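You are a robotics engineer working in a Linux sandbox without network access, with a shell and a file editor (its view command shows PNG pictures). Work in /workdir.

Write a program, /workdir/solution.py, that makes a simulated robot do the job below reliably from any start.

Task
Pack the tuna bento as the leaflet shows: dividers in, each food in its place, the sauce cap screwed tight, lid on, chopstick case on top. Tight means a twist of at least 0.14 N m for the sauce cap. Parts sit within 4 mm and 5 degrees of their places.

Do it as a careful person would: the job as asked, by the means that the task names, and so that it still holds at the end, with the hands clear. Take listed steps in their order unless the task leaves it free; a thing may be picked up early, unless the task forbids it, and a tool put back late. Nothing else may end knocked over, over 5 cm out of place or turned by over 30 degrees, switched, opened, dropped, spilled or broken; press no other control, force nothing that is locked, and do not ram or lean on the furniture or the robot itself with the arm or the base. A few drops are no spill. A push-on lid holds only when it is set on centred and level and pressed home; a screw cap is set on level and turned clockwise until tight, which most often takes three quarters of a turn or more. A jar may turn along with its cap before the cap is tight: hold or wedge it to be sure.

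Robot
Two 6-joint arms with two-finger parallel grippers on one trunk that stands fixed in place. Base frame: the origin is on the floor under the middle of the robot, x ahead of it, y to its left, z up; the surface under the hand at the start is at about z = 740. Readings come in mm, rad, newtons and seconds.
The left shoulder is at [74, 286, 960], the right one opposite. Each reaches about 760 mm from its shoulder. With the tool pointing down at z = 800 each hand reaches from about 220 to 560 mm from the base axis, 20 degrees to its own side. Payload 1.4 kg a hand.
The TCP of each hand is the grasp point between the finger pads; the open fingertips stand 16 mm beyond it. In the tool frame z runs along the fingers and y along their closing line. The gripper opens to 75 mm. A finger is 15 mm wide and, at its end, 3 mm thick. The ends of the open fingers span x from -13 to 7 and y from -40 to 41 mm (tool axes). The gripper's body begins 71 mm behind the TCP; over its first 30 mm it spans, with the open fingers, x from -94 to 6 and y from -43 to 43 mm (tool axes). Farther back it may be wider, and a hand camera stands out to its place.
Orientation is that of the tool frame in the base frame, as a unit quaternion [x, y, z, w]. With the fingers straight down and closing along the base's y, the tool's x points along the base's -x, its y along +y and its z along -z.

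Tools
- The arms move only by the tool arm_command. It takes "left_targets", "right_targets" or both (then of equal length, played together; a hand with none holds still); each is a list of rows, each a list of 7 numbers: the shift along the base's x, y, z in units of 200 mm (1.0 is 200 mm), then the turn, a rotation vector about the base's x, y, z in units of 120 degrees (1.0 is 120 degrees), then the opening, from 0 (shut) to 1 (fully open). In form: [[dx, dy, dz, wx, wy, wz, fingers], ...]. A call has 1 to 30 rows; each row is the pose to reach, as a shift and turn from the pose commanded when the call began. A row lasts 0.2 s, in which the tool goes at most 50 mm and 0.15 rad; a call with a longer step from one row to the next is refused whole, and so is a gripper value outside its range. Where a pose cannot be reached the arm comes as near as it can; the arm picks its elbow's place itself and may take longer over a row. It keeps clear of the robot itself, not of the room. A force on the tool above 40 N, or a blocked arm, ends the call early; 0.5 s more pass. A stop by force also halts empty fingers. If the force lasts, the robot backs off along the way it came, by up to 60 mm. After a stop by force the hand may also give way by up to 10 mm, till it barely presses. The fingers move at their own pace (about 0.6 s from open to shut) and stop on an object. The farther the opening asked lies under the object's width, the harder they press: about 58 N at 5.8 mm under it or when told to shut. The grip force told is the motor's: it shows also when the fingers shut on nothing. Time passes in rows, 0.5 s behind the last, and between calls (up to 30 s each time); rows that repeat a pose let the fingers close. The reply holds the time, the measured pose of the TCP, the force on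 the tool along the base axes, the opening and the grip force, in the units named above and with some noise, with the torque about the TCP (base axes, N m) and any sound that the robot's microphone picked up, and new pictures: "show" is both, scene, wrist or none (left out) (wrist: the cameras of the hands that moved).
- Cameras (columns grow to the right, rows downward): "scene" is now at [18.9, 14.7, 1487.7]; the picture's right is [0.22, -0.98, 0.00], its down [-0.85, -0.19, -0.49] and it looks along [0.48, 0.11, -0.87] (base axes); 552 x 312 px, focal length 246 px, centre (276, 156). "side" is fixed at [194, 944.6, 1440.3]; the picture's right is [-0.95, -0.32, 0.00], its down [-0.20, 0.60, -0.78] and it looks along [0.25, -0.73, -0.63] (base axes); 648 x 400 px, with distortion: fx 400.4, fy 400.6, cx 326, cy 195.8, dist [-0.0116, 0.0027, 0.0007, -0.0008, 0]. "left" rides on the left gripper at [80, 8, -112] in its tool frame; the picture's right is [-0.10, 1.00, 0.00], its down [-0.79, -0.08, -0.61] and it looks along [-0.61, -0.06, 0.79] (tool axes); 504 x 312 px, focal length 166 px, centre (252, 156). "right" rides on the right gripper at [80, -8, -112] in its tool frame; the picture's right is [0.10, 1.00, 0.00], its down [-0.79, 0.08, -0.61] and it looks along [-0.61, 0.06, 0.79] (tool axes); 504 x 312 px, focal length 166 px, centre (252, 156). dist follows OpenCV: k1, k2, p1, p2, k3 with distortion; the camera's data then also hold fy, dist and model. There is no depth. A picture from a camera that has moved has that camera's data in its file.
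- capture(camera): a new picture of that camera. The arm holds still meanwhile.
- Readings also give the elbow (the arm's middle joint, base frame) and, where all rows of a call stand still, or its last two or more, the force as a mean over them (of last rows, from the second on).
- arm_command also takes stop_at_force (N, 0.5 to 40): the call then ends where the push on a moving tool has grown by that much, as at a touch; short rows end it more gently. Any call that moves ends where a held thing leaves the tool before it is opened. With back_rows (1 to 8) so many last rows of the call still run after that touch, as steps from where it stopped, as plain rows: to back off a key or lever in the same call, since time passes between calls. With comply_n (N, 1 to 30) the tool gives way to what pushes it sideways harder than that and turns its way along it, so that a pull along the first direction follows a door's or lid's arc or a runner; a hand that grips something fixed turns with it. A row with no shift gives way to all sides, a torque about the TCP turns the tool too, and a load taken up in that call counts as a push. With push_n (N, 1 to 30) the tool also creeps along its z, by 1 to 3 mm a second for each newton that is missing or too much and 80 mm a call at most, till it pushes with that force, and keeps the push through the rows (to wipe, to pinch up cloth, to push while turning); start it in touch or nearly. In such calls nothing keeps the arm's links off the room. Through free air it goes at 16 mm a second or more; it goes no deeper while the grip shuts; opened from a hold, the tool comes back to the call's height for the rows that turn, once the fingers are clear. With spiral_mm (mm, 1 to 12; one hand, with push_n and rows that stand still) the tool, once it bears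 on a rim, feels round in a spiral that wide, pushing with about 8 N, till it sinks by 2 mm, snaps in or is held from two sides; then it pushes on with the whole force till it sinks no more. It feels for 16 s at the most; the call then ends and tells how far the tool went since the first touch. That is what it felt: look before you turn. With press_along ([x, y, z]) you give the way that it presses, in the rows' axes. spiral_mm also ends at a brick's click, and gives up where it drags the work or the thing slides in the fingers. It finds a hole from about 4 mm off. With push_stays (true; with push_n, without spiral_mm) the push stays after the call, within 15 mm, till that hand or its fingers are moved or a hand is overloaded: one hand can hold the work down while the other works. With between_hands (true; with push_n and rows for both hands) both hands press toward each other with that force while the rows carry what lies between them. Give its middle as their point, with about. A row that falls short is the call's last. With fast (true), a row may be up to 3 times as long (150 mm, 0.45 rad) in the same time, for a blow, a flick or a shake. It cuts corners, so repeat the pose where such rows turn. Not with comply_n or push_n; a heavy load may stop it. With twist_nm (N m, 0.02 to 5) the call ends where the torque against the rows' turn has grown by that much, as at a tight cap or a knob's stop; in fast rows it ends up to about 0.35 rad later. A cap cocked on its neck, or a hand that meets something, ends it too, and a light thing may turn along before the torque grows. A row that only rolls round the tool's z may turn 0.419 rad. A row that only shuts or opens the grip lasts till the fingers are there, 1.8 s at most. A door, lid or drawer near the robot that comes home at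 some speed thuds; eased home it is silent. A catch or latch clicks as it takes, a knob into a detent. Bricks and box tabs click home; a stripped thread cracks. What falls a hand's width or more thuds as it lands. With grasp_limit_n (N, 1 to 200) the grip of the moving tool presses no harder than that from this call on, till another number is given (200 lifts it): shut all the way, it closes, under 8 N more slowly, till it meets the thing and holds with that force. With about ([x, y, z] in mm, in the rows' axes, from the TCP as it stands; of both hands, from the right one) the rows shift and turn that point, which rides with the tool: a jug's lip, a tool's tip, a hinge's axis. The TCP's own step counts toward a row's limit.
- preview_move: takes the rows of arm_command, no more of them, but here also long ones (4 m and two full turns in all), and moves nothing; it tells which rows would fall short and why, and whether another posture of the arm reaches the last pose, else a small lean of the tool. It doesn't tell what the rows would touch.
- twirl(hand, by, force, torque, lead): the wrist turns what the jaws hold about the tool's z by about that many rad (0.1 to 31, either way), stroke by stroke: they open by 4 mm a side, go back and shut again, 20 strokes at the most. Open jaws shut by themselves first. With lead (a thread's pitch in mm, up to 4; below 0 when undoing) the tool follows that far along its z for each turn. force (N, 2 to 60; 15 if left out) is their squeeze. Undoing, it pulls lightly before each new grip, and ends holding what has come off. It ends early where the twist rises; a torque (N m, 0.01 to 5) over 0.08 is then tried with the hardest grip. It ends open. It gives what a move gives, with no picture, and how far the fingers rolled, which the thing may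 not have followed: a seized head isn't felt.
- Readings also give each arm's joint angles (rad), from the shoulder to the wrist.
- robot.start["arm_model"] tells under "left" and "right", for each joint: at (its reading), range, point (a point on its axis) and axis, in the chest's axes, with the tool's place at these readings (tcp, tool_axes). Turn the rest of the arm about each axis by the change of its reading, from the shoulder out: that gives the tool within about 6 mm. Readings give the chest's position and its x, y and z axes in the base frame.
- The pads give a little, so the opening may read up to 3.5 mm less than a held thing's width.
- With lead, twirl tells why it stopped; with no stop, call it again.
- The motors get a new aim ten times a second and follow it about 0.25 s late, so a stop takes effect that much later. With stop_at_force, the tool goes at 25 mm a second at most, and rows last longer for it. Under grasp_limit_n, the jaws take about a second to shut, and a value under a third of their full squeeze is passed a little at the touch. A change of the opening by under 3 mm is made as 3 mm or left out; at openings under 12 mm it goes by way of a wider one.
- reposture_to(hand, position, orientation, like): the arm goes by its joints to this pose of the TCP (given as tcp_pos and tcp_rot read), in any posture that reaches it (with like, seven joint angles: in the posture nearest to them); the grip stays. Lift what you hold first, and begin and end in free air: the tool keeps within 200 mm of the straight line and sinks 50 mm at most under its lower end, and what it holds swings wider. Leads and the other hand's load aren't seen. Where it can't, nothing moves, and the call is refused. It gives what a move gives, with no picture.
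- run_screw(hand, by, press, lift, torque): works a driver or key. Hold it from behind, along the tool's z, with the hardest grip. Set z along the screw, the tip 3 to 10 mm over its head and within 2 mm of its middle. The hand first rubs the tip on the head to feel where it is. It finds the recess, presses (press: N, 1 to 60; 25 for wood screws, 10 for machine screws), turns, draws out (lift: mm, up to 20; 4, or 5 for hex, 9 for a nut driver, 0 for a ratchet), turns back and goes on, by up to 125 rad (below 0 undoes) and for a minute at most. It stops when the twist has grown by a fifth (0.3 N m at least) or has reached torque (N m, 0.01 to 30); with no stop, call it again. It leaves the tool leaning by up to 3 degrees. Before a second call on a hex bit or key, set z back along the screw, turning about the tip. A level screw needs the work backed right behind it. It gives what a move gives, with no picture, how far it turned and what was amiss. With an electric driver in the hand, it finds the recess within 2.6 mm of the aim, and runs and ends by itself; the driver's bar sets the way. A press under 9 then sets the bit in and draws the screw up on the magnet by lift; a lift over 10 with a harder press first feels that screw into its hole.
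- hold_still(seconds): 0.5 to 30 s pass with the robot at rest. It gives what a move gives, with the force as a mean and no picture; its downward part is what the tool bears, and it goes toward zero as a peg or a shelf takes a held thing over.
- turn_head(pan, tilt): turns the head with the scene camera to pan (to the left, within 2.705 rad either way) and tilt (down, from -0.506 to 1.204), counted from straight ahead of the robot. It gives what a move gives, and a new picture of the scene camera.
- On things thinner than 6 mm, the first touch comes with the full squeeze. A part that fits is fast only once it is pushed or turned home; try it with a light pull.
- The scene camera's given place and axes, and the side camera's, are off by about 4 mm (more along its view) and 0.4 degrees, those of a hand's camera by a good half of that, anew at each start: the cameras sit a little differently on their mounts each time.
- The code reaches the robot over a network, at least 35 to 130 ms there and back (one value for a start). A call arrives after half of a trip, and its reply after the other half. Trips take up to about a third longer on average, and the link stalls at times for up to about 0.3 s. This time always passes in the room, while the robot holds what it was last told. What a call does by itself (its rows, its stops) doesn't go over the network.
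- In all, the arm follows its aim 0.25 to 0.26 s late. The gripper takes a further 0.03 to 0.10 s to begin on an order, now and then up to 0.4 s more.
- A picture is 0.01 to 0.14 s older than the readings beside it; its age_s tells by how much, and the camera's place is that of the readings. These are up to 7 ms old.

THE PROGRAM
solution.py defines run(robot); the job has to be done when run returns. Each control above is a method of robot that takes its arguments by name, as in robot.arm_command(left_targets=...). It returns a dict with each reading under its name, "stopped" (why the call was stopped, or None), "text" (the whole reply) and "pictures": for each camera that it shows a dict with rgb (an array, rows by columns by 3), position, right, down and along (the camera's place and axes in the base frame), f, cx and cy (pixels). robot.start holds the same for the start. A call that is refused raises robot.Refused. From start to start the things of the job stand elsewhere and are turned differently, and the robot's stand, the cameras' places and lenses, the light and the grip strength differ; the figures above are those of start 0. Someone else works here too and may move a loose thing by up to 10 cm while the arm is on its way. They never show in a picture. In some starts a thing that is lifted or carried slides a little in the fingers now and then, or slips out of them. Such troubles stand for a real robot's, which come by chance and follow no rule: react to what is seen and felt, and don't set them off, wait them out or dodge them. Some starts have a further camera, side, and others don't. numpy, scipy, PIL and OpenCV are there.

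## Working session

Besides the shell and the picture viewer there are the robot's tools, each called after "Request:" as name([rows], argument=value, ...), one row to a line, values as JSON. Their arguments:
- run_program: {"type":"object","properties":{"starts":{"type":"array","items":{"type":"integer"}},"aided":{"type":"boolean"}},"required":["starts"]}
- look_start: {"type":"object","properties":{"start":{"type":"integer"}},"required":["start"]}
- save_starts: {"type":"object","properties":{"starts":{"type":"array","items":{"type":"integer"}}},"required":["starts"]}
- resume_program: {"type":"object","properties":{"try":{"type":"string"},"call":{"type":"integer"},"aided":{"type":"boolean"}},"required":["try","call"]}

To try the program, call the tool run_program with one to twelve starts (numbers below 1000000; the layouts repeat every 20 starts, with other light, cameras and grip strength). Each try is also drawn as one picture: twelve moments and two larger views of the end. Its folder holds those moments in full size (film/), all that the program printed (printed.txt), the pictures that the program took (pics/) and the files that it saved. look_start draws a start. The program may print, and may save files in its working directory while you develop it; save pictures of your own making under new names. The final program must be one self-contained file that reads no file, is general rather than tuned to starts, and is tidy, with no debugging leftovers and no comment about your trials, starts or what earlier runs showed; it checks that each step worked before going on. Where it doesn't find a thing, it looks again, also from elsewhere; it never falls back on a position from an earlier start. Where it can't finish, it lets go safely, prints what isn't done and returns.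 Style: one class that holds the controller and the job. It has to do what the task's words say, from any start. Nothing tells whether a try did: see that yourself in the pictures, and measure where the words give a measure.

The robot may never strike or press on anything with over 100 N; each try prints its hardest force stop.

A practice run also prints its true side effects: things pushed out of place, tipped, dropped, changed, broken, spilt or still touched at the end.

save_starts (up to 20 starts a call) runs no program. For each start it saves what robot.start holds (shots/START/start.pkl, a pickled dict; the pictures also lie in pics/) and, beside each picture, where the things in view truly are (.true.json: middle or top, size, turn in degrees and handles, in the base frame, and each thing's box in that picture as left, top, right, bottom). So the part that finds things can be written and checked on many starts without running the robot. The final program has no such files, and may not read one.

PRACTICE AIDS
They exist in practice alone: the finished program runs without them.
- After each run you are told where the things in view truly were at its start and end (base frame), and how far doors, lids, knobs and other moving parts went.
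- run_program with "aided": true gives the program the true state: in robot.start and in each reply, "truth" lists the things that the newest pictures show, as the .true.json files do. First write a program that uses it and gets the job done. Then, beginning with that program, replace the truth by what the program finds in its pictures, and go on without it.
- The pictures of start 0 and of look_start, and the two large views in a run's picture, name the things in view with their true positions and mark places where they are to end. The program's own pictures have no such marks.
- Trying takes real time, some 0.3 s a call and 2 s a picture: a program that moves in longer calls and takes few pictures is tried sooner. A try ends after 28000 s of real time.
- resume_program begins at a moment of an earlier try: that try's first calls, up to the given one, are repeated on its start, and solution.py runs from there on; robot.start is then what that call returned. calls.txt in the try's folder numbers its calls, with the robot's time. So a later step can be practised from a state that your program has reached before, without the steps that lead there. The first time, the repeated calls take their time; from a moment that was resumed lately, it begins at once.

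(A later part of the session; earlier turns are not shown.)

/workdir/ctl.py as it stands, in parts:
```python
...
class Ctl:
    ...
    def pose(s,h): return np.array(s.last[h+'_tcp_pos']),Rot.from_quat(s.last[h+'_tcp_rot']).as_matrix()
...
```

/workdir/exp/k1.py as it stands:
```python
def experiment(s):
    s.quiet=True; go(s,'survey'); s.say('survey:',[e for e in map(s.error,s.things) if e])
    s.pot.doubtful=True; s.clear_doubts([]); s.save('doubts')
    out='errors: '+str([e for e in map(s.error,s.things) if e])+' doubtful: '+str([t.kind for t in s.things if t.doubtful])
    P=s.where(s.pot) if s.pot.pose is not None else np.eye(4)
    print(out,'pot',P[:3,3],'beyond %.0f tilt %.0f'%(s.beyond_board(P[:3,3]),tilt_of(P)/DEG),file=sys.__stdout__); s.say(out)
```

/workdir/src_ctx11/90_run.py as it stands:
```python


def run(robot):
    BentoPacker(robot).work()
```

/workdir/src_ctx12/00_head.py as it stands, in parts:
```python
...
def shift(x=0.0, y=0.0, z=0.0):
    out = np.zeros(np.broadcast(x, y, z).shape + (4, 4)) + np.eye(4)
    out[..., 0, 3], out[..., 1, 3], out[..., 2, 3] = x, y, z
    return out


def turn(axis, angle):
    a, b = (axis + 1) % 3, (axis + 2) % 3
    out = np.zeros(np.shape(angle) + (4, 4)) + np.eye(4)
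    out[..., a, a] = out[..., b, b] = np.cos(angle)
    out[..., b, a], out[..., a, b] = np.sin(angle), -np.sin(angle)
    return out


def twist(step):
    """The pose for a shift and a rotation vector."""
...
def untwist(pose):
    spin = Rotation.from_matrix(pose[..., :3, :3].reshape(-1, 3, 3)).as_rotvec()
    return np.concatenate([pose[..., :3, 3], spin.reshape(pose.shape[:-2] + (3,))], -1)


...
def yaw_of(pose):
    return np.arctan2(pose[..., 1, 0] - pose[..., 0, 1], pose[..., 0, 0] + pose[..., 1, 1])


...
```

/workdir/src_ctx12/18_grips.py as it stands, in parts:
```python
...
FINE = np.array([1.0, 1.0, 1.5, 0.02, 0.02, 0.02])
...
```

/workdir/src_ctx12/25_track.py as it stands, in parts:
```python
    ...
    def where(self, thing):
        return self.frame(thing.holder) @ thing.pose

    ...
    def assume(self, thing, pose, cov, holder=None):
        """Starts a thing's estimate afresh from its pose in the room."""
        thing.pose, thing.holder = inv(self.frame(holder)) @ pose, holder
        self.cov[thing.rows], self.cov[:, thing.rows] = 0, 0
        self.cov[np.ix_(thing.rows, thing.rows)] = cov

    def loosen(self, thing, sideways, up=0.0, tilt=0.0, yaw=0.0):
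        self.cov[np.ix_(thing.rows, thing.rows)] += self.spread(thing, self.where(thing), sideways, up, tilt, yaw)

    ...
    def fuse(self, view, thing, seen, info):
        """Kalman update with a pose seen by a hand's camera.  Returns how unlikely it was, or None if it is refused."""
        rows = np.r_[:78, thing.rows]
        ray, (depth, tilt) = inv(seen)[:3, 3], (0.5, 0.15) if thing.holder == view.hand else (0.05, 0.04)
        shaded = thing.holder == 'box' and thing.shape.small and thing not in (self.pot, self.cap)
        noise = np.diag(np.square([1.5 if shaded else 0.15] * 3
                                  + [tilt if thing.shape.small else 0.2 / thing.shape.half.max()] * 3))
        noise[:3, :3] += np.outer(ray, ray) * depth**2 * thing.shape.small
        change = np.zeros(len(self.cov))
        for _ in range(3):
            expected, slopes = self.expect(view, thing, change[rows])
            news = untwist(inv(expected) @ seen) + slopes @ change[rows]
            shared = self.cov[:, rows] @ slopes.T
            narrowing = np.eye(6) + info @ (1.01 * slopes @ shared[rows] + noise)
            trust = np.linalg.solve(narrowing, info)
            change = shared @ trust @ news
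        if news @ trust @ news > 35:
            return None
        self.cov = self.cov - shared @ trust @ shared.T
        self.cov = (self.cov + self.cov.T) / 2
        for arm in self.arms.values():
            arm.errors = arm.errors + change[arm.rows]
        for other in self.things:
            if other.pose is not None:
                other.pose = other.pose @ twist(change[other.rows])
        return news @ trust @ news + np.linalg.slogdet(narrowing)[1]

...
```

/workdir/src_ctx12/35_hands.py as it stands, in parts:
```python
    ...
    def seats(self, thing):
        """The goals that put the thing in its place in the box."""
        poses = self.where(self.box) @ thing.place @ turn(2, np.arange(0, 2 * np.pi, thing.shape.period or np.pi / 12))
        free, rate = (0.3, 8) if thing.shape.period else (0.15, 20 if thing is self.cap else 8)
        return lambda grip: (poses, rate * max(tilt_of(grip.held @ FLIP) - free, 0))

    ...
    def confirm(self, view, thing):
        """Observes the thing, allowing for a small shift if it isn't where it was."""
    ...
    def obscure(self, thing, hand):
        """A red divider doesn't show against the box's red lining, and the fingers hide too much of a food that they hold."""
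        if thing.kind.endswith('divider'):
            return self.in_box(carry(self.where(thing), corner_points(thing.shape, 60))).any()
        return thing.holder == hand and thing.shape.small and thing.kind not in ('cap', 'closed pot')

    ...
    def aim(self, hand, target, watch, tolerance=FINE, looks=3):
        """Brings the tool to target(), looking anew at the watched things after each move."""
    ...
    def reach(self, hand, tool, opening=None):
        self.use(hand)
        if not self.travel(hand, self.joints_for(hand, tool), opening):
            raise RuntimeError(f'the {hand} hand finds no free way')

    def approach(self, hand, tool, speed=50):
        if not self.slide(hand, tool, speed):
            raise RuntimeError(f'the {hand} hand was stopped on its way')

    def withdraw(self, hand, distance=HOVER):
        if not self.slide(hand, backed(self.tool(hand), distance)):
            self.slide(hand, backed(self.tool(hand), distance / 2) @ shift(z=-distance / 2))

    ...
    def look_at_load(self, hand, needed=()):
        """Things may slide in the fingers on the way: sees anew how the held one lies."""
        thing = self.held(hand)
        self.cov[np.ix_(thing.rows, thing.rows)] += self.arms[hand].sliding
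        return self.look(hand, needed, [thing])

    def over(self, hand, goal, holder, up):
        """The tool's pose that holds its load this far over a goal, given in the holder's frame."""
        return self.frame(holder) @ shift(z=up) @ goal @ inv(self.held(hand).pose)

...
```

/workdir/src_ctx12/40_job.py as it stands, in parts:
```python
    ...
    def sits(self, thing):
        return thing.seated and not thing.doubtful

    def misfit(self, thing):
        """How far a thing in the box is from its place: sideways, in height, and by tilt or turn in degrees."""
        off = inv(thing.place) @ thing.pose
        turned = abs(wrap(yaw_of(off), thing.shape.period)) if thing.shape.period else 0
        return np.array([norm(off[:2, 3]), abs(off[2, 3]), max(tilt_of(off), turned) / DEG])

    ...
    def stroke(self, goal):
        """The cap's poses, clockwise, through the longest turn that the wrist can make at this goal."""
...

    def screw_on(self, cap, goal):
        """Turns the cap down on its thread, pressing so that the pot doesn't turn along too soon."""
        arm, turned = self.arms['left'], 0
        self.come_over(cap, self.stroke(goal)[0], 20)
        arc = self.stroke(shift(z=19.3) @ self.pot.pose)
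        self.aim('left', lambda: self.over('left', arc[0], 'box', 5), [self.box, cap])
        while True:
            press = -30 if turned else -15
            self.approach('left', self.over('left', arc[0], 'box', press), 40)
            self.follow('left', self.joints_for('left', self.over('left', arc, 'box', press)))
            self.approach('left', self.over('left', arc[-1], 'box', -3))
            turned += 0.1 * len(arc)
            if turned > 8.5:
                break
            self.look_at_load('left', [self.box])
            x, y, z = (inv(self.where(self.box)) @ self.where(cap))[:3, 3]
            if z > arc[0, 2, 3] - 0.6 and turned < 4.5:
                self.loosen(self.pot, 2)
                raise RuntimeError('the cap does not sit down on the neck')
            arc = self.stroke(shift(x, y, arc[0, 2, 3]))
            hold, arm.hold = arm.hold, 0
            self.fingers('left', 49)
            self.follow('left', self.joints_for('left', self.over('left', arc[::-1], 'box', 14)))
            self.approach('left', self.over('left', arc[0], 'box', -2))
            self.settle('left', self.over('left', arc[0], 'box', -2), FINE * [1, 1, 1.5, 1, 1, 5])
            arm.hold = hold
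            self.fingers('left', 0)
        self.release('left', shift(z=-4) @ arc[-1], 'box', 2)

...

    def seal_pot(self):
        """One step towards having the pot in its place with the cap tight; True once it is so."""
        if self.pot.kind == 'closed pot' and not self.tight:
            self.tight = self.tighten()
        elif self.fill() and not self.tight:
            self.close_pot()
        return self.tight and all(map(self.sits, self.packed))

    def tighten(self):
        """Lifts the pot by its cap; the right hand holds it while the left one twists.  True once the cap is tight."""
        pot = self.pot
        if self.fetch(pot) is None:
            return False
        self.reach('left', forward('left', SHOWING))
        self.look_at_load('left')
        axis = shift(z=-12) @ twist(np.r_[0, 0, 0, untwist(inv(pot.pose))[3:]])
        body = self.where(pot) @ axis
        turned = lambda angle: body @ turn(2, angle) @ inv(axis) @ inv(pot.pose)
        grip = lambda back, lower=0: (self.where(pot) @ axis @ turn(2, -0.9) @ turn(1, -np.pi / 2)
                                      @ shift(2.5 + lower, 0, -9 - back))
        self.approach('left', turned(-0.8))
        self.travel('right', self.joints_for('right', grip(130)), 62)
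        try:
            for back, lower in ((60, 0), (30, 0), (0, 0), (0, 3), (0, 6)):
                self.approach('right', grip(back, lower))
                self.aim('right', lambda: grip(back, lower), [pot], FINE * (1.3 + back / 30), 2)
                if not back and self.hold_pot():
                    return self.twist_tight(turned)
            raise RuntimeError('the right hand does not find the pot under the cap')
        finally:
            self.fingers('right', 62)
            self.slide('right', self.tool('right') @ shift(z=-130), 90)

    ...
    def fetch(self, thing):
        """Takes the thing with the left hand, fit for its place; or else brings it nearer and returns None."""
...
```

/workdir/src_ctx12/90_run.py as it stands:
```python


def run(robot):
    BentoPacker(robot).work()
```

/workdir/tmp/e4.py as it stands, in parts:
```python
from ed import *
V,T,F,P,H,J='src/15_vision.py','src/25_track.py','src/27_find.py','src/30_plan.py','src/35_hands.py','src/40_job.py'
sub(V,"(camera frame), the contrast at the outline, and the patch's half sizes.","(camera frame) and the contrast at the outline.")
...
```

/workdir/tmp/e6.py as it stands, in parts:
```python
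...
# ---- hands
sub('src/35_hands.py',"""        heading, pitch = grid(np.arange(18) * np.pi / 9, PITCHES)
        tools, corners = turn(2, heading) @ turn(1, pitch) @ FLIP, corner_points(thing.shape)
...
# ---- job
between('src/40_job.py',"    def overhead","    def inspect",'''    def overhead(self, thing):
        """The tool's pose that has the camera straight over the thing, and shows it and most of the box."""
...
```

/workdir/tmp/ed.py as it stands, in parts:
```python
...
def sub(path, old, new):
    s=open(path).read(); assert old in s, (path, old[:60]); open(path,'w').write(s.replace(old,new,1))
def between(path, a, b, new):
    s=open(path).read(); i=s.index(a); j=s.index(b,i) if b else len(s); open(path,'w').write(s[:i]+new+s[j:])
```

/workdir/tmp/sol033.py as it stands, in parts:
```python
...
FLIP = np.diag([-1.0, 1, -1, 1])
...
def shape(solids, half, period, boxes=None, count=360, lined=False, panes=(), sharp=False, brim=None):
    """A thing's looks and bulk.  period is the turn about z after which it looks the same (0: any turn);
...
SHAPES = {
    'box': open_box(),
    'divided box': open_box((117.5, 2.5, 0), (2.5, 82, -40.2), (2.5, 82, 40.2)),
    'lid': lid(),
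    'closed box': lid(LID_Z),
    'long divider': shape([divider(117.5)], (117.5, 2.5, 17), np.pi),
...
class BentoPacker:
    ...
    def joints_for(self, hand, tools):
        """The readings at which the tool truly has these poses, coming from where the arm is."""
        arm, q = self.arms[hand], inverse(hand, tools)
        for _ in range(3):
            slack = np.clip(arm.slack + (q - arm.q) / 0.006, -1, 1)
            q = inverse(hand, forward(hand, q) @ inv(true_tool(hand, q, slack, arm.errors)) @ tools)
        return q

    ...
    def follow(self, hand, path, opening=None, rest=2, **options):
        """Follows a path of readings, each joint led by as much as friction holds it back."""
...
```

```bash
cd /workdir && cat src/10_shapes.py src/18_grips.py; cat src/30_plan.py | sed -n 60,138p
```

```text
# ---------------------------------------------------------------- shapes

# Colour of each material as brightness, red over green and green over blue (see colour_features, times 100):
# means, spreads and the three correlations.
COLOURS = {
    'board': (0, 3.4, 7.6, 16, 0.7, 0.9, -0.4, -0.3, 0.6),
    'table': (-24, 8.3, 10.1, 18, 1.3, 1.2, -0.6, -0.35, 0.7),
    'floor': (-115, 17, 9, 25, 4, 2, -0.3, -0.2, 0.8),
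    'grey': (-45, 0, 0.5, 35, 1.3, 2, -0.2, -0.2, 0.6),
    'red': (-77, 52, 4, 28, 7, 1.2, -0.65, 0, 0.26),
    'black': (-130, 1.5, 6, 40, 2, 4, 0, -0.5, 0.4),
    'brown': (-115, 10, 6, 30, 4.5, 3, -0.7, -0.4, 0.3),
    'flesh': (-45, 28, -0.7, 22, 7, 1.3, -0.85, 0.4, -0.5),
    'fat': (15, 6, 3.3, 20, 1.8, 1.3, -0.5, -0.3, 0),
    'crust': (-75, 10, 11, 30, 2.8, 2.8, -0.7, -0.8, 0.7),
    'yellow': (-3, 5.5, 21, 26, 2.4, 3.5, -0.78, -0.2, 0.5),
    'white': (15, 0, 2, 22, 0.9, 1.5, -0.37, -0.59, -0.1),
    'green': (-41, -9.7, 19, 30, 4.6, 7, 0.3, -0.41, -0.9),
    'pink': (-10, 11, 0.7, 28, 2.1, 1.5, -0.57, -0.31, -0.16),
}
# Glossy materials mirror what is around them, and so may look like any of several others.
GLOSSY = {'lacquer': ('red', 'flesh', 'pink'), 'lacquer side': ('red', 'flesh', 'brown', 'floor', 'crust'),
          'black lacquer': ('black', 'grey'), 'rice': ('white', 'grey'),
          'glazed flesh': ('flesh', 'pink'), 'glazed fat': ('fat', 'white'),
          'seared': ('crust', 'brown', 'floor'), 'dark gloss': ('brown', 'floor'), 'glare': ('black', 'grey', 'white')}
MATERIALS = list(COLOURS) + list(GLOSSY) + ['sauce', 'mirror', 'lining', 'ridge']


def solid(rings, place=np.eye(4), traced=None, posts=slice(None)):
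    """Faces and edges of a stack of rounded rectangles.

    A ring is (half x, half y, corner radius, z, material up to the next ring).  traced names the rings
    whose edges are to be looked for, and posts the bands between them whose upright edges are; all, if left out.
    """
    angle = (np.arange(4)[:, None] + np.linspace(0, 1, 7)).ravel() * np.pi / 2
    corner = np.repeat([[1, 1], [-1, 1], [-1, -1], [1, -1]], 7, 0)
    rim = np.c_[np.cos(angle), np.sin(angle)]
    nodes = np.array([carry(place, np.c_[corner * [x - r, y - r] + r * rim, np.full(28, z)])
                      for x, y, r, z, _ in rings])
    after = np.roll(nodes, -1, 1)
    faces = np.stack([nodes[:-1], after[:-1], after[1:], nodes[1:]], 2).reshape(-1, 4, 3)
    index = np.arange(len(faces)).reshape(-1, 28)
    area = norm(np.cross(faces[:, 2] - faces[:, 0], faces[:, 3] - faces[:, 1]), axis=1) / 2
    pairs = [(nodes[k, j], after[k, j], index[k - 1, j], index[k, j])
             for k in traced or range(1, len(rings) - 1) for j in range(28)]
    for k, band in list(enumerate(index))[posts]:
        wide = [j for j in range(28) if area[band[j]] > 1e-6]
        pairs += [(nodes[k, j], nodes[k + 1, j], band[before], band[j]) for before, j in zip(np.roll(wide, 1), wide)]
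    pairs = [pair for pair in pairs if area[list(pair[2:])].min() > 1e-6]
    return SimpleNamespace(faces=faces, area=area, ends=np.array([pair[:2] for pair in pairs]).reshape(-1, 2, 3),
                           sides=np.array([pair[2:] for pair in pairs], int).reshape(-1, 2),
                           material=np.repeat([MATERIALS.index(ring[4]) for ring in rings[:-1]], 28))


def block(x, y, r, z, material, place=np.eye(4), bevel=0.0):
    """A block of one material about its middle, by its half sizes."""
    wall = [(x, y, r, -z, material), (x, y, r, z - bevel, material)]
    top = [(x - bevel, y - bevel, max(r - bevel, 0), z, material)] if bevel else []
    return solid([(0, 0, 0, -z, material)] + wall + top + [(0, 0, 0, z, material)], place)


def disc(*profile, **edges):
    return solid([(r, r, r, z, material) for r, z, material in profile], **edges)


def shape(solids, half, period, boxes=None, count=360, lined=False, panes=(), sharp=False, brim=None):
    """A thing's looks and bulk.  period is the turn about z after which it looks the same (0: any turn);
    boxes, as (middle, half sizes), stand for it where it hides or blocks something; panes block but don't hide.
    Behind the edges of a lined shape lies its own lining; those of a sharp one show mostly by contrast.
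    brim is the height of the outline that it shows from above, if that isn't its top."""
    start = np.cumsum([0] + [len(part.faces) for part in solids])
    faces, area, material = (np.concatenate([getattr(part, key) for part in solids])
                             for key in ('faces', 'area', 'material'))
    normal = unit(np.cross(faces[:, 2] - faces[:, 0], faces[:, 3] - faces[:, 1]))
    pick = np.searchsorted(np.cumsum(area), (np.arange(count) + 0.5) / count * area.sum())
    u, v = (np.arange(count) * np.array([[0.7549], [0.5698]]) % 1)[..., None]
    a, b, c, d = np.moveaxis(faces[pick], 1, 0)
    near, far = norm(b - a, axis=1, keepdims=True), norm(c - d, axis=1, keepdims=True)
    v = v * (near + far) / (near + np.sqrt(near**2 + v * (far**2 - near**2)) + 1e-9)
    return SimpleNamespace(
        half=np.array(half, float), period=period, lined=lined, small=max(half) < 50, sharp=sharp or max(half) < 50,
        boxes=np.array(boxes or [((0, 0, 0), half)], float), panes=np.array(panes, float), brim=brim or half[2],
        normal=normal, middle=faces.mean(1), material=material, ends=np.concatenate([part.ends for part in solids]),
        sides=np.concatenate([part.sides + first for part, first in zip(solids, start)]),
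        points=(1 - v) * (a + u * (b - a)) + v * (d + u * (c - d)), face=pick, patch=area.sum() / count)


def frame_boxes(x, y, wall, low, high):
    z, half = (low + high) / 2, (high - low) / 2
    return ([((0, side * (y - wall / 2), z), (x, wall / 2, half)) for side in (-1, 1)]
            + [((side * (x - wall / 2), 0, z), (wall / 2, y, half)) for side in (-1, 1)])


def cup(material):
    return shape([disc((0, -13, material), (16.3, -13, material), (17.5, 13, material), (0, 13, material))],
                 (17.5, 17.5, 13), 0)


def divider(x, y=0, top='lacquer'):
    return solid([(0, 0, 0, -17, top), (x, 2.5, 0, -17, 'lacquer side'), (x, 2.5, 0, 17, top), (0, 0, 0, 17, top)],
                 shift(y=y), traced=[2])


def open_box(*dividers):
    """The box, with the tops of the dividers (half x, half y, x) that stand in it."""
    rings = [(123.5, 88, 3, -27.5, 'black'), (123.5, 88, 3, 27.5, 'black'), (118.9, 83.5, 0, 27.5, 'red'),
             (118.9, 83.5, 0, -17.5, 'lining'), (0, 0, 0, -17.5, 'lining')]
    ridges = [solid([(x, y, 0, 16, 'lining'), (x, y, 0, 16.5, 'ridge'), (0, 0, 0, 16.5, 'ridge')], shift(at), posts=slice(0))
              for x, y, at in dividers]
    return shape([solid(rings, traced=[2], posts=slice(0))] + ridges, (123.5, 88, 27.5), np.pi,
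                 frame_boxes(123.5, 88, 4, -27.5, 27.5) + [((0, 0, -22.5), (123.5, 88, 5))], 900, True)


def lid(z=0.0):
    """The lid alone or, at its height z over the box's middle, the closed box."""
    rings = [(118.6, 83.1, 0, -11), (118.6, 83.1, 0, -5), (123.5, 88, 0, -5), (123.5, 88, 0, -1), (113.7, 78.2, 0, -1)]
    frame = solid([ring + ('black lacquer',) for ring in rings], shift(z=z), traced=[2, 3], posts=slice(0))
    rails = [((0, y, z + 5), (44.5, 1.8, 6)) for y in (-14.7, 14.7)]
    return shape([frame] + [block(x, y, 0, up, 'black lacquer', shift(*middle)) for middle, (x, y, up) in rails],
                 (123.5, 88, 27.5 if z else 11), np.pi, frame_boxes(123.5, 88, 10, -27.5 if z else -8, z - 1) + rails, 900,
                 panes=[((0, 0, z - 6), (118, 83, 5))], sharp=True)


def rice_ball():
    end = [(0, 0, 0, 24), (7, 6, 5, 24), (12, 11, 8, 22), (14.7, 13.7, 9.5, 18), (15.5, 14.5, 10, 12),
           (14.8, 13.8, 10, 5)]
    rings = [(x, y, r, -z) for x, y, r, z in end] + end[::-1]
    return shape([solid([ring + ('black' if k == 5 else 'rice',) for k, ring in enumerate(rings)],
                        turn(0, np.pi / 2))], (15.5, 24, 14.5), np.pi, brim=4)


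FLOOR_Z, LID_Z = -17.5, 32.5
SHAPES = {
    'box': open_box(),
    'divided box': open_box((117.5, 2.5, 0), (2.5, 82, -40.2), (2.5, 82, 40.2)),
    'lid': lid(),
    'closed box': lid(LID_Z),
    'long divider': shape([divider(117.5)], (117.5, 2.5, 17), np.pi),
    'short divider': shape([divider(82)], (82, 2.5, 17), np.pi),
    'rack': shape([divider(x, y, 'lacquer side') for x, y in ((117.5, 38), (82, 0), (82, -38))], (117.5, 40, 17),
                  2 * np.pi, count=900),
    'tuna': shape([solid([(0, 0, 0, -8, 'seared'), (11, 22, 2, -8, 'seared'), (11, 22, 2, 8, 'glazed fat'),
                          (7.5, 18.5, 0.5, 8, 'glazed flesh'), (0, 0, 0, 8, 'glazed flesh')])], (11, 22, 8), np.pi),
    'omelette': shape([block(13, 21, 5, 11, 'yellow', bevel=1.5)], (13, 21, 11), np.pi),
    'rice ball': rice_ball(),
    'roll': shape([disc((0, -12, 'black'), (16, -12, 'black'), (16, 12, 'white'), (5.5, 12, 'green'), (0, 12, 'green'))],
                  (16, 16, 12), 0),
    'bean cup': cup('green'),
    'ginger cup': cup('pink'),
    'pot': shape([disc((0, -14.5, 'mirror'), (17.8, -14.5, 'mirror'), (17.8, 5, 'mirror'), (15.8, 14.5, 'mirror'),
                       posts=slice(2)),
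                  disc((15.8, 8, 'mirror'), (15.8, 14.5, 'sauce'), (0, 14.5, 'sauce'))], (18, 18, 14.5), 0),
    'closed pot': shape([disc((0, -16.8, 'mirror'), (17.8, -16.8, 'mirror'), (17.8, 7.2, 'yellow'), (19.4, 7.2, 'yellow'),
                              (19.4, 16.8, 'yellow'), (0, 16.8, 'yellow'), traced=[1, 3, 4])], (19.4, 19.4, 16.8), 0),
    'cap': shape([block(19.4, 19.4, 19.4, 4.8, 'yellow')], (19.4, 19.4, 4.8), 0),
    'case': shape([block(100, 11, 2, 9, 'lacquer', bevel=1.5)], (100, 11, 9), np.pi, sharp=True),
}


# ---------------------------------------------------------------- grips and places

HOVER = 55.0
FINE = np.array([1.0, 1.0, 1.5, 0.02, 0.02, 0.02])
PITCHES = np.array([-45, -35, -25, -16, -8, 0, 8, 16, 25, 33, 40, 45, 48]) * DEG
# Where things are taken if not across their middle: x, y, z, the hand's heading, width, depth of the tips, cost.
HANDLES = {
    'box': [(0, y, 20, heading, 4.6, 16, 0) for y in (-85.8, 85.8) for heading in (0, 180)]
    + [(x, y, 20, heading, 4.6, 16, 0.8) for x in (-121.5, 121.5) for y in (-25, 25) for heading in (90, 270)],
    'divided box': [(0, y, 20, heading, 4.6, 16, 0) for y in (-85.8, 85.8) for heading in (0, 180)],
    'long divider': [(34, 0, 13, 180, 5, 16, 0), (-34, 0, 13, 0, 5, 16, 0)],
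    'short divider': [(x, 0, 13, heading, 5, 16, 0.5 * ((x > 0) == (heading == 0)))
                      for x in (-24, 24) for heading in (0, 180)],
    'lid': [(0, 0, 5, heading, 33, 3.5, 0) for heading in (0, 180)]
    + [(0, y, 5, heading, 3.6, 3.5, 3) for y in (-14.7, 14.7) for heading in (0, 180)],
    'case': [(side * x, 0, 0, heading, 22, 4, cost) for side, heading in ((1, 0), (-1, 180))
             for x, cost in ((0, 0), (60, 0.5), (85, 1.4), (-60, 1.7), (-85, 2.4))],
    'closed pot': [(0, 0, 12, heading, 38.8, 3.5, 0) for heading in range(0, 360, 15)],
}
SQUEEZE = {'box': 58, 'divided box': 58, 'long divider': 58, 'short divider': 58, 'lid': 30, 'case': 25, 'pot': 15,
           'cap': 45, 'closed pot': 30}
SOFT_SQUEEZE = 3.5
# Things that look the same on their side, and the width below which they lie so between the pads.
NARROW = {'rice ball': 29.85, 'omelette': 24.0}
# The leaflet's places: x to the right and y to the back for someone who faces the gold fan, and the turn.
PLACES = {'long divider': [(0, 0, 0)], 'short divider': [(-40.2, 0, 90), (40.2, 0, 90)],
          'tuna': [(-24.5, 43, 0), (24.5, 43, 0), (0, 43, 0)], 'omelette': [(64, 43, 0), (98, 43, 0)],
          'rice ball': [(-99, 43, 0), (-63, 43, 0)], 'ginger cup': [(18.75, -43, 0)], 'bean cup': [(-18.75, -43, 0)],
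          'roll': [(-99, -43, 0), (-63, -43, 0)], 'pot': [(81, -43, 0)], 'lid': [(0, 0, 0)], 'case': [(0, 0, 0)]}
# The left arm's joint angles at which it shows the pot to the right hand, and the twist that it gives the cap.
SHOWING, TIGHT = np.array([-0.35, 0.52, 1.7, 0.15, -0.55, 0]), 0.2


def resting_frame(shape, pose):
    """The turn, in a thing's own frame, whose z is the axis that points most nearly up."""
    up = pose[2, :3]
    if abs(up[2]) > norm(up[:2]):
        return turn(1, np.pi * (up[2] < 0))
    heading = np.arctan2(up[1], up[0])
    return turn(2, np.round(heading / (np.pi / 2)) * np.pi / 2 if shape.period else heading) @ turn(1, np.pi / 2)


def levelled(shape, pose):
    """The pose set level on the side that is lowest, with the middle at z = 0, and the middle's height over that side."""
    rest = resting_frame(shape, pose)
    level = shift(*pose[:2, 3]) @ turn(2, yaw_of(pose @ rest)) @ inv(rest)
    return level, abs(level[2, :3]) @ shape.half if shape.period else shape.half[2 * int(abs(level[2, 2]) > 0.5)]


def handles(kind, pose):
    """Where a thing that lies like this can be taken: poses in its frame whose y is the closing line, and for
    each the width, the depth of the fingertips, the cost, and how far along and up the grip may be shifted."""
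    shape = SHAPES[kind]
    rest = resting_frame(shape, pose) if shape.small else np.eye(4)
    half = abs(rest[:3, :3].T) @ shape.half if shape.period else np.roll(shape.half, int(abs(rest[2, 2]) < 0.5))
    circular = not shape.period and abs(rest[2, 2]) > 0.5
    if kind in HANDLES and (shape.period or circular):
        rows = [row + (0, 0) for row in HANDLES[kind]]
    else:
        deepest = max(half[2] - 4.5, 3)
        rows = [(0, 0, 0, heading, 2 * half[int(heading % 180 == 0)], depth, 0.1 * (deepest - depth),
                 max(half[int(heading % 180 > 0)] - 9, 0) * (not circular), 0.3 * half[2])
                for heading in range(0, 360, 15 if circular else 90) for depth in {deepest, 3, 0.5}]
    x, y, z, heading, *figures = np.array(rows).T
    return rest @ shift(x, y, z) @ turn(2, heading * DEG), np.array(figures).T


def grip_poses(anchors, figures, draws):
    """The tool's poses for grips at these handles, the same once the pads have set the thing straight between
    them, and their costs.  A draw is pitch, skew, incline and the shares of the shifts along and up."""
    (_, depth, cost, along, rise), (pitch, skew, incline, *shares) = figures.T, draws.T
    corner = (7 * abs(np.sin(pitch)) - depth * (1 - np.cos(pitch))).clip(0) * (rise == 0)
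    along, rise = along * shares[0], rise * shares[1]
    anchors, hand = anchors @ shift(along, 0, rise + corner), turn(1, pitch) @ FLIP @ shift(2.5, 0, depth - 16)
    return (anchors @ turn(2, skew) @ turn(0, incline) @ hand, anchors @ turn(0, incline / 2 * (rise > 0)) @ hand,
            cost + 1.2 * abs(pitch) + 4 * abs(skew) + 4 * abs(incline) + 0.06 * abs(along) + 0.15 * rise)


def backed(tools, distance):
    """The tool's poses drawn upward by this distance, in the plane of its fingers."""
    way = unit([0, 0, 1] - tools[..., :3, 1] * tools[..., 2:3, 1]) * np.asarray(distance)[..., None]
    return shift(*np.moveaxis(way, -1, 0)) @ tools



def either_way(poses, costs):
    """The goals for a large thing that may have these poses or be turned end for end."""
    return lambda grip: (np.r_[poses, poses @ turn(2, np.pi)], np.r_[costs, costs])

    def travel(self, hand, goal, opening=None):
        """Takes the arm to these joint angles through free air."""
        arm = self.arms[hand]
        for _ in range(3):
            if arm.command is None:
                self.regain_command(hand)
            width = arm.width if self.held(hand) else max(arm.width, opening or 0)
            way = self.route(hand, goal, self.bulk(hand, width), arm.margin)
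            if way is None:
                return False
            pace, opening = (0.6, None) if self.held(hand) else (1.0, opening)
            if self.follow(hand, self.sweep(hand, way, pace), opening):
                return True
        return False

    def slide(self, hand, tool, speed=60, rest=2, **options):
        """Moves the tool straight to this pose, at about so many mm a second."""
        arm = self.arms[hand]
        if arm.command is None:
            self.regain_command(hand)
        path = self.joints_for(hand, straight(true_tool(hand, arm.goal, arm.slack, arm.errors), tool, speed / 5))
        if joint_margin(path[-1]) < -0.01:
            return None
        return self.follow(hand, np.clip(path, JOINT_LOW, JOINT_HIGH), rest=rest, **options)

    def park(self, hand):
        if abs(self.arms[hand].q - PARKED[hand]).max() > 0.1:
            self.travel(hand, PARKED[hand], 75)

    def use(self, hand):
        """Gets the other arm out of this one's way."""
        for other in SIDE:
            if other != hand:
                self.park(other)

    # ------------------------------------------------------------ choosing views

    def outlooks(self, hand, points, heights, count=9000):
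        """Random poses in reach near these points, and which points each one's camera sees beside the fingers."""
        draw = lambda low, high: self.rng.uniform(low, high, count)
        x, y, _ = points[self.rng.integers(len(points), size=count)].T
        reach = heights[1] - BOARD_Z
        tools = (shift(x + draw(-reach - 60, reach / 2), y + draw(-reach - 60, reach + 60), draw(*heights))
                 @ turn(2, draw(-np.pi, np.pi)) @ turn(0, draw(-0.4, 0.4)) @ turn(1, draw(-0.7, 0.5)) @ FLIP)
        tools = tools[self.awkwardness(hand, tools) < 1]
        return tools, in_sight(hand, tools, points)

    def calibrate(self, hand, count=7):
        """Learns the arm's errors from views of the box's rim in postures that differ much.

        If the views disagree, an early one has misled the filter, and it begins anew.
        """
        self.use(hand)
        arm, visited, misses, start = self.arms[hand], [self.arms[hand].q], 0, self.snapshot()
        for _ in range(4 * count):
            if misses > 1 and len(visited) < 6:
                self.restore(*start)
                visited, misses, arm.margin = visited[:1], 0, 45
            rim = carry(self.box.pose, corner_points(self.box.shape, 60))
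            tools, shows = self.outlooks(hand, rim[rim[:, 2] > self.box.pose[2, 3]], (850, 1000), 14000)
            best = np.argsort(-shows.mean(1), kind='stable')[:150]
            best = best[self.clearance(tools[best], self.bulk(hand, 75)) > arm.margin]
            share = shows[best].mean(1)
            q = self.joints_for(hand, tools[best[share >= min(0.75, 0.9 * share.max(initial=0))]])
            novelty = norm((q[:, None] - np.array(visited)) * [2, 1.5, 1.5, 2, 2, 0.6], axis=2).min(1)
            goal = q[np.argmax(novelty - 0.2 * abs(q - arm.q).max(1))]
            if self.travel(hand, goal, 75):
                view = self.picture(hand)
                misses += 1
                if self.observe(view, self.box):
                    visited, misses = visited + [goal], misses - 1
                    arm.margin = max(15, 45 - 8 * (len(visited) - 1))
                    steep = unit((self.camera(view) - self.dividers[0].pose)[:3, 3])[2] > 0.6
                    if len(visited) > 4 and steep and self.shown(view, self.dividers[0]) > 0.7:
                        self.observe(view, self.dividers[0])
            if len(visited) > count:
                return
        raise RuntimeError(f'the {hand} hand does not see the box where it is expected')
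```

```bash
cd /workdir; cat tmp/ed.py; cat sb.sh lg.sh; cat tmp/k1.py
```

```text
import os; os.chdir('/workdir')
def sub(path, old, new):
    s=open(path).read(); assert old in s, (path, old[:60]); open(path,'w').write(s.replace(old,new,1))
def between(path, a, b, new):
    s=open(path).read(); i=s.index(a); j=s.index(b,i) if b else len(s); open(path,'w').write(s[:i]+new+s[j:])
#!/bin/bash
# sb.sh RUN [starts] : phases, setbacks, misplacements
for d in runs/$1_start*; do n=${d##*start}; if [ -n "$2" ] && [[ ! " $2 " =~ " $n " ]]; then continue; fi
echo "--- $n: $(grep '] t=.*=====' $d/log.txt | sed 's/ t=[0-9]* ===== /:/; s/\[//; s/\]//' | tr '\n' ' ')"
grep -v '^  \|^Trace\|^$\|^During\|state saved\|=====' $d/log.txt | awk '/^\[/{n=$1} /^[a-z][a-z ]*: /&&!/^head/{print n,$0} / OFF |REFUSED|heard|stopped.:|out of reach|table views/{print}' | sed 's/ t=[0-9.]*//; s/  */ /g; s/placing the //' | cut -c1-150; done
#!/bin/bash
# lg.sh RUN_START PHASE [lines] : log from that phase on
r=runs/${1/_/_start}; echo "--- $1"; sed -n "/===== $2/,\$p" $r/log.txt | grep -v '^  \|^Trace\|^$\|^During\|state saved' | sed 's/ t=[0-9.]*//; s/  */ /g' | cut -c1-230 | head -${3:-60}
"""first strokes of the cap in all runs"""
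from ob import *
np.set_printoptions(precision=1)
for run in sorted(glob.glob('runs/03[0-9]_*')+glob.glob('runs/02[5-9]_*')):
    if not os.path.exists(run+'/log.txt') or '===== cap' not in open(run+'/log.txt').read(): continue
    O=[o for o in stream(run+'/obs.pkl') if o['kind'] in('cap','pot') and o['ok']]; C=[c for c in stream(run+'/calls.pkl') if c[1]=='arm_command']
    caps=[o for o in O if o['kind']=='cap' and o['held']=='left']
    for i,c in enumerate(C[1:-1],1):
        n,_,kw,r=c; nx=C[i+1]
        if not(len(nx[2].get('left_targets',[]))>=20 and r['left_joint angles'][6]-nx[3]['left_joint angles'][6]>1.5 and 36<r['left_width']<39.5 and r['left_ft_force'][2]>4 and 'twist_nm' not in nx[2]): continue
        b=[o for o in caps if o['n']<n]; a=[o for o in caps if o['n']>n]
        if not b or not a or n-b[-1]['n']>2: continue
        b,a=b[-1],a[0]; W=b['cam']@b['M1']; A=a['cam']@a['M1']; pot=[o for o in O if o['kind']=='pot' and o['n']<n][-1]; P=pot['cam']@pot['M1']
        r0=[x for x in C if x[0]<b['n']][-1][3]; d=np.array(r['left_tcp_pos'])-r0['left_tcp_pos']; e=np.array(nx[3]['left_tcp_pos'])-r0['left_tcp_pos']
        print(run[5:],n,'pot@',pot['n'],'before',(W-P)[:2,3],'z %.1f tilt %.1f'%(W[2,3],tilt_of(W)/DEG),'pressed',(W-P)[:2,3]+d[:2],'z %.1f F %.0f'%(W[2,3]+d[2],r['left_ft_force'][2]),'after',(A-P)[:2,3],'z %.1f'%A[2,3])
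```

```bash
cd /workdir && python tmp/k1.py 2>&1 | cut -c1-220; ls exp; cat build.sh
```

```text
029_start12 227 pot@ 209 before [ 1.1 -0.7] z 800.1 tilt 0.7 pressed [3.2 1.1] z 793.1 F 19 after [12.8  1.1] z 795.3
029_start16 323 pot@ 248 before [-0.4  0.2] z 796.0 tilt 0.7 pressed [ 1.8 -2.8] z 791.4 F 22 after [-0.5 -0.6] z 788.6
029_start18 222 pot@ 186 before [-0.   1.2] z 799.8 tilt 1.0 pressed [-2.  -0.8] z 789.4 F 18 after [-1.6 -1.9] z 794.4
031_start0 1128 pot@ 1076 before [ 0.3 -0.5] z 797.5 tilt 0.7 pressed [ 0.4 -1.2] z 792.6 F 9 after [-2.1 -1.5] z 792.0
031_start1 857 pot@ 823 before [-0.3 -3.5] z 798.1 tilt 1.0 pressed [ 0.5 -0.7] z 792.6 F 8 after [ 1.5 -1.9] z 795.5
031_start3 1345 pot@ 1261 before [0.3 1.2] z 798.5 tilt 2.1 pressed [2.3 1.4] z 791.1 F 11 after [2.8 0.5] z 791.3
032_start0 994 pot@ 942 before [0.2 1.2] z 798.6 tilt 1.5 pressed [0.8 0.6] z 791.2 F 11 after [-0.9  3.4] z 792.2
032_start1 743 pot@ 716 before [0.2 0.1] z 797.6 tilt 0.7 pressed [0.  0.2] z 791.9 F 9 after [1.7 3.3] z 793.2
032_start1 764 pot@ 716 before [0.3 0.6] z 796.9 tilt 0.9 pressed [ 0.4 -0.1] z 790.6 F 9 after [0.9 3.3] z 792.6
032_start4 977 pot@ 902 before [0.2 0.9] z 799.2 tilt 1.7 pressed [ 2.  -0.3] z 790.6 F 12 after [-2.7  2.2] z 791.7
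032_start5 932 pot@ 910 before [0.9 0.1] z 797.7 tilt 1.6 pressed [ 4.2 -1. ] z 793.2 F 13 after [ 0.8 -0.1] z 793.5
032_start5 947 pot@ 910 before [-0.5  1.3] z 797.5 tilt 1.3 pressed [1.3 1.4] z 790.9 F 10 after [ 1.5 -0.4] z 791.4
033_start1 742 pot@ 705 before [0.8 0.1] z 796.9 tilt 0.8 pressed [ 1.8 -1.7] z 794.1 F 12 after [7.4 2.3] z 796.3
033_start1 764 pot@ 705 before [1.1 0.3] z 798.3 tilt 1.8 pressed [2.4 0.3] z 793.4 F 10 after [2.9 3.1] z 794.9
033_start1 787 pot@ 705 before [ 0.8 -0.4] z 797.8 tilt 1.3 pressed [ 1.9 -0.5] z 793.8 F 12 after [1.9 0.3] z 795.1
033_start1 808 pot@ 705 before [-0.6 -0.1] z 796.7 tilt 1.4 pressed [ 0.4 -1.4] z 793.4 F 12 after [3.6 0.3] z 793.6
033_start1 828 pot@ 705 before [0.9 0.6] z 796.7 tilt 0.7 pressed [0.7 2.5] z 791.7 F 9 after [5.6 1.5] z 792.9
033_start1 855 pot@ 705 before [0.8 0.3] z 797.5 tilt 1.7 pressed [-0.4  0.1] z 788.8 F 10 after [2.7 4.2] z 796.8
033_start10 1005 pot@ 931 before [1.2 0.9] z 797.5 tilt 0.9 pressed [ 4.1 -1.7] z 792.6 F 14 after [4.6 0.1] z 792.6
033_start2 942 pot@ 894 before [0.2 0.7] z 799.3 tilt 1.3 pressed [2.  3.3] z 790.5 F 10 after [0.4 0.8] z 792.7
033_start3 1147 pot@ 1086 before [-0.1  0.8] z 798.5 tilt 2.3 pressed [0.8 1. ] z 789.7 F 10 after [-0.4  0.7] z 790.5
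033_start7 940 pot@ 911 before [-0.  -0.2] z 799.4 tilt 1.0 pressed [ 1.7 -0.7] z 794.4 F 11 after [5.1 2.1] z 795.7
033_start7 964 pot@ 911 before [1.  0.7] z 797.7 tilt 1.1 pressed [3.7 0.6] z 794.9 F 8 after [ 2.4 -0.1] z 796.0
033_start7 989 pot@ 911 before [0.3 0.6] z 799.0 tilt 0.7 pressed [ 2.3 -1.6] z 796.0 F 10 after [5.5 3.9] z 798.0
033_start7 1009 pot@ 911 before [ 0.3 -0.2] z 798.0 tilt 0.9 pressed [ 2.8 -0.4] z 796.5 F 11 after [10.4 -0.3] z 799.2
033_start7 1032 pot@ 911 before [ 0.9 -0.9] z 798.1 tilt 0.8 pressed [ 2.5 -0.9] z 796.7 F 9 after [5.4 3.2] z 798.6
033_start8 1074 pot@ 1042 before [0.1 0.3] z 798.1 tilt 1.6 pressed [ 3.4 -2. ] z 791.4 F 8 after [ 0.7 -0.9] z 792.8
033_start9 959 pot@ 905 before [ 0.4 -0.2] z 798.2 tilt 0.4 pressed [1.6 0.2] z 795.1 F 8 after [-0.5  1.2] z 796.0
033_start9 979 pot@ 905 before [-0.1  0.1] z 797.7 tilt 0.5 pressed [ 1.4 -0.4] z 791.7 F 6 after [-1.3  0.4] z 792.6
033_start9 1021 pot@ 905 before [ 0.1 -0.4] z 799.5 tilt 1.6 pressed [-1.7 -0.7] z 791.9 F 10 after [-0.6  3. ] z 798.5
033_start9 1048 pot@ 905 before [-0.2 -0.4] z 799.4 tilt 1.9 pressed [ 0.4 -0.3] z 794.6 F 12 after [0.6 1.9] z 798.8
033_start9 1077 pot@ 905 before [0.4 0.7] z 799.2 tilt 0.8 pressed [1.3 0.8] z 796.1 F 9 after [1.4 1.6] z 799.6
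033_start9 1097 pot@ 905 before [-0.8  0.5] z 798.3 tilt 1.2 pressed [-0.2  0. ] z 797.1 F 8 after [2.5 2.6] z 798.8
data1.py
e1.py
e2.py
e3.py
e4.py
e5.py
e6.py
j1.py
j2.py
j3.py
k1.py
m1.py
m2.py
s1.py
#!/bin/bash
# ./build.sh            -> final solution.py ; ./build.sh exp/NAME.py -> solution.py with dev harness
cd /workdir; cat src/[0-8]*.py > lib.py
if [ -z "$1" ]; then cat lib.py src/90_run.py > solution.py
elif [ "$1" != lib ]; then (echo "import os; os.environ['OMP_NUM_THREADS']=os.environ['OPENBLAS_NUM_THREADS']='1'"; cat lib.py harness.py "$1") > solution.py; fi
```

```bash
cd /workdir && cat > tmp/e40.py <<'EOF'
from ed import *
sub('src/25_track.py', "(0.5, 0.15) if thing.holder == view.hand", "(0.5, 0.8) if thing.holder == view.hand")
sub('src/35_hands.py', """        free, rate = (0.3, 8) if thing.shape.period else (0.15, 20 if thing is self.cap else 8)
""", """        free, rate = (0.11, 35) if thing.kind in CAPPED else (0.3 if thing.shape.period else 0.15, 8)
""")
sub('src/35_hands.py', "thing.kind not in ('cap', 'closed pot')", "thing.kind not in CAPPED")
sub('src/18_grips.py', "SOFT_SQUEEZE = 3.5\n", "SOFT_SQUEEZE = 3.5\nCAPPED = ('cap', 'closed pot')\n")
between('src/40_job.py', "    def screw_on(self", "    def seal_pot(self", '''    def sees_pot(self, goal):
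        """Holds the cap over its goal, so that the camera looks past it, and tells whether the pot stands below."""
        pot = self.pot
        self.reach('left', self.over('left', goal, 'box', 62) @ shift(x=-25))
        view = self.look_at_load('left', [self.box])
        self.loosen(pot, 3)
        seen = self.confirm(view, pot)
        pot.seated = self.misfit(pot)[0] < 8
        return seen

    def set_on(self, goal):
        """Hooks the cap's skirt over the neck on one side, draws the pot into line with it, and levels it."""
        def hooked(tilt, aside, up):
            return self.over('left', goal @ inv(heading) @ shift(0, side * aside) @ turn(0, -side * tilt) @ heading, 'box', up)

        heading = turn(2, -yaw_of(inv(self.cap.pose) @ FLIP))
        side = np.sign(inv(goal @ inv(heading))[1, 3])
        self.approach('left', hooked(0.22, 4, 14))
        self.aim('left', lambda: hooked(0.22, 4, 9), [self.box], FINE * [1, 1, 1, 2, 2, 3])
        for step in ((0.22, 4, -1.5), (0.22, -3.5, -1.5), (0, -3.5, -4.5)):
            self.approach('left', hooked(*step), 15)

    def turn_down(self, arc):
        """Turns what the left hand holds along the arc, pressing so that the pot doesn't turn along too soon."""
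        self.approach('left', self.over('left', arc[0], 'box', -22), 40)
        self.follow('left', self.joints_for('left', self.over('left', arc, 'box', -22)))
        self.approach('left', self.over('left', arc[-1], 'box', -3))
        self.withdraw('left', 65)

    def reshape_pot(self, kind):
        """The pot counts as one thing with its cap while that is on it."""
        pot = self.pot
        rise = shift(z=SHAPES[kind].half[2] - pot.shape.half[2])
        pot.kind, pot.shape, pot.place = kind, SHAPES[kind], pot.place @ rise

    def close_pot(self):
        """Fetches the cap and turns it onto the pot's thread.  It has caught if the pot then comes up with it."""
        cap, pot = self.cap, self.pot
        cap.place = shift(*pot.pose[:2, 3], pot.place[2, 3] + 19.3)
        if self.fetch(cap) is None:
            return
        start = self.stroke(cap.place)[0]
        pot.doubtful = not self.sees_pot(start)
        if self.sits(pot):
            arc = self.stroke(shift(*pot.pose[:2, 3], cap.place[2, 3]))
            self.set_on(arc[0])
            self.turn_down(arc)
            if self.sees_pot(start):
                raise RuntimeError('the cap has not caught the thread')
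            self.reshape_pot('closed pot')
            self.assume(pot, self.where(cap) @ shift(z=-12), self.cov[np.ix_(cap.rows, cap.rows)], 'left')
            pot.seated, cap.pose, cap.holder, cap.ignored = False, None, None, True
            arc = self.stroke(pot.place @ shift(z=2))
            self.reach('left', self.over('left', arc[0], 'box', 40))
            self.turn_down(arc)

    def cap_came_off(self):
        cap, pot = self.cap, self.pot
        self.assume(cap, self.where(pot) @ shift(z=12), self.cov[np.ix_(pot.rows, pot.rows)], 'left')
        self.reshape_pot('pot')
        self.assume(pot, self.where(self.box) @ pot.place, np.diag(FINE**2), 'box')
        pot.doubtful = pot.tumbled = True
        raise RuntimeError('the pot does not hang on the cap')

''')
sub('src/40_job.py', "        axis = shift(z=-12) @ twist(np.r_[0, 0, 0, untwist(inv(pot.pose))[3:]])\n", "        axis = shift(z=-12) @ turn(2, yaw_of(inv(pot.pose) @ FLIP)) @ FLIP\n")
EOF
python tmp/e40.py && grep -n "^def yaw_of" -A4 src/00_head.py; grep -n "^FLIP" src/*.py; grep -n "^def tilt_of" -A3 src/00_head.py; cat exp/k1.py | head -40
```

```text
59:def yaw_of(pose):
60-    return np.arctan2(pose[..., 1, 0] - pose[..., 0, 1], pose[..., 0, 0] + pose[..., 1, 1])
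61-
62-
63-def tilt_of(pose):
src/05_arm.py:7:FLIP = np.diag([-1.0, 1, -1, 1])
63:def tilt_of(pose):
64-    return np.arccos(np.clip(pose[..., 2, 2], -1, 1))
65-
66-
def experiment(s):
    s.quiet=True; go(s,'survey'); s.say('survey:',[e for e in map(s.error,s.things) if e])
    s.pot.doubtful=True; s.clear_doubts([]); s.save('doubts')
    out='errors: '+str([e for e in map(s.error,s.things) if e])+' doubtful: '+str([t.kind for t in s.things if t.doubtful])
    P=s.where(s.pot) if s.pot.pose is not None else np.eye(4)
    print(out,'pot',P[:3,3],'beyond %.0f tilt %.0f'%(s.beyond_board(P[:3,3]),tilt_of(P)/DEG),file=sys.__stdout__); s.say(out)
```

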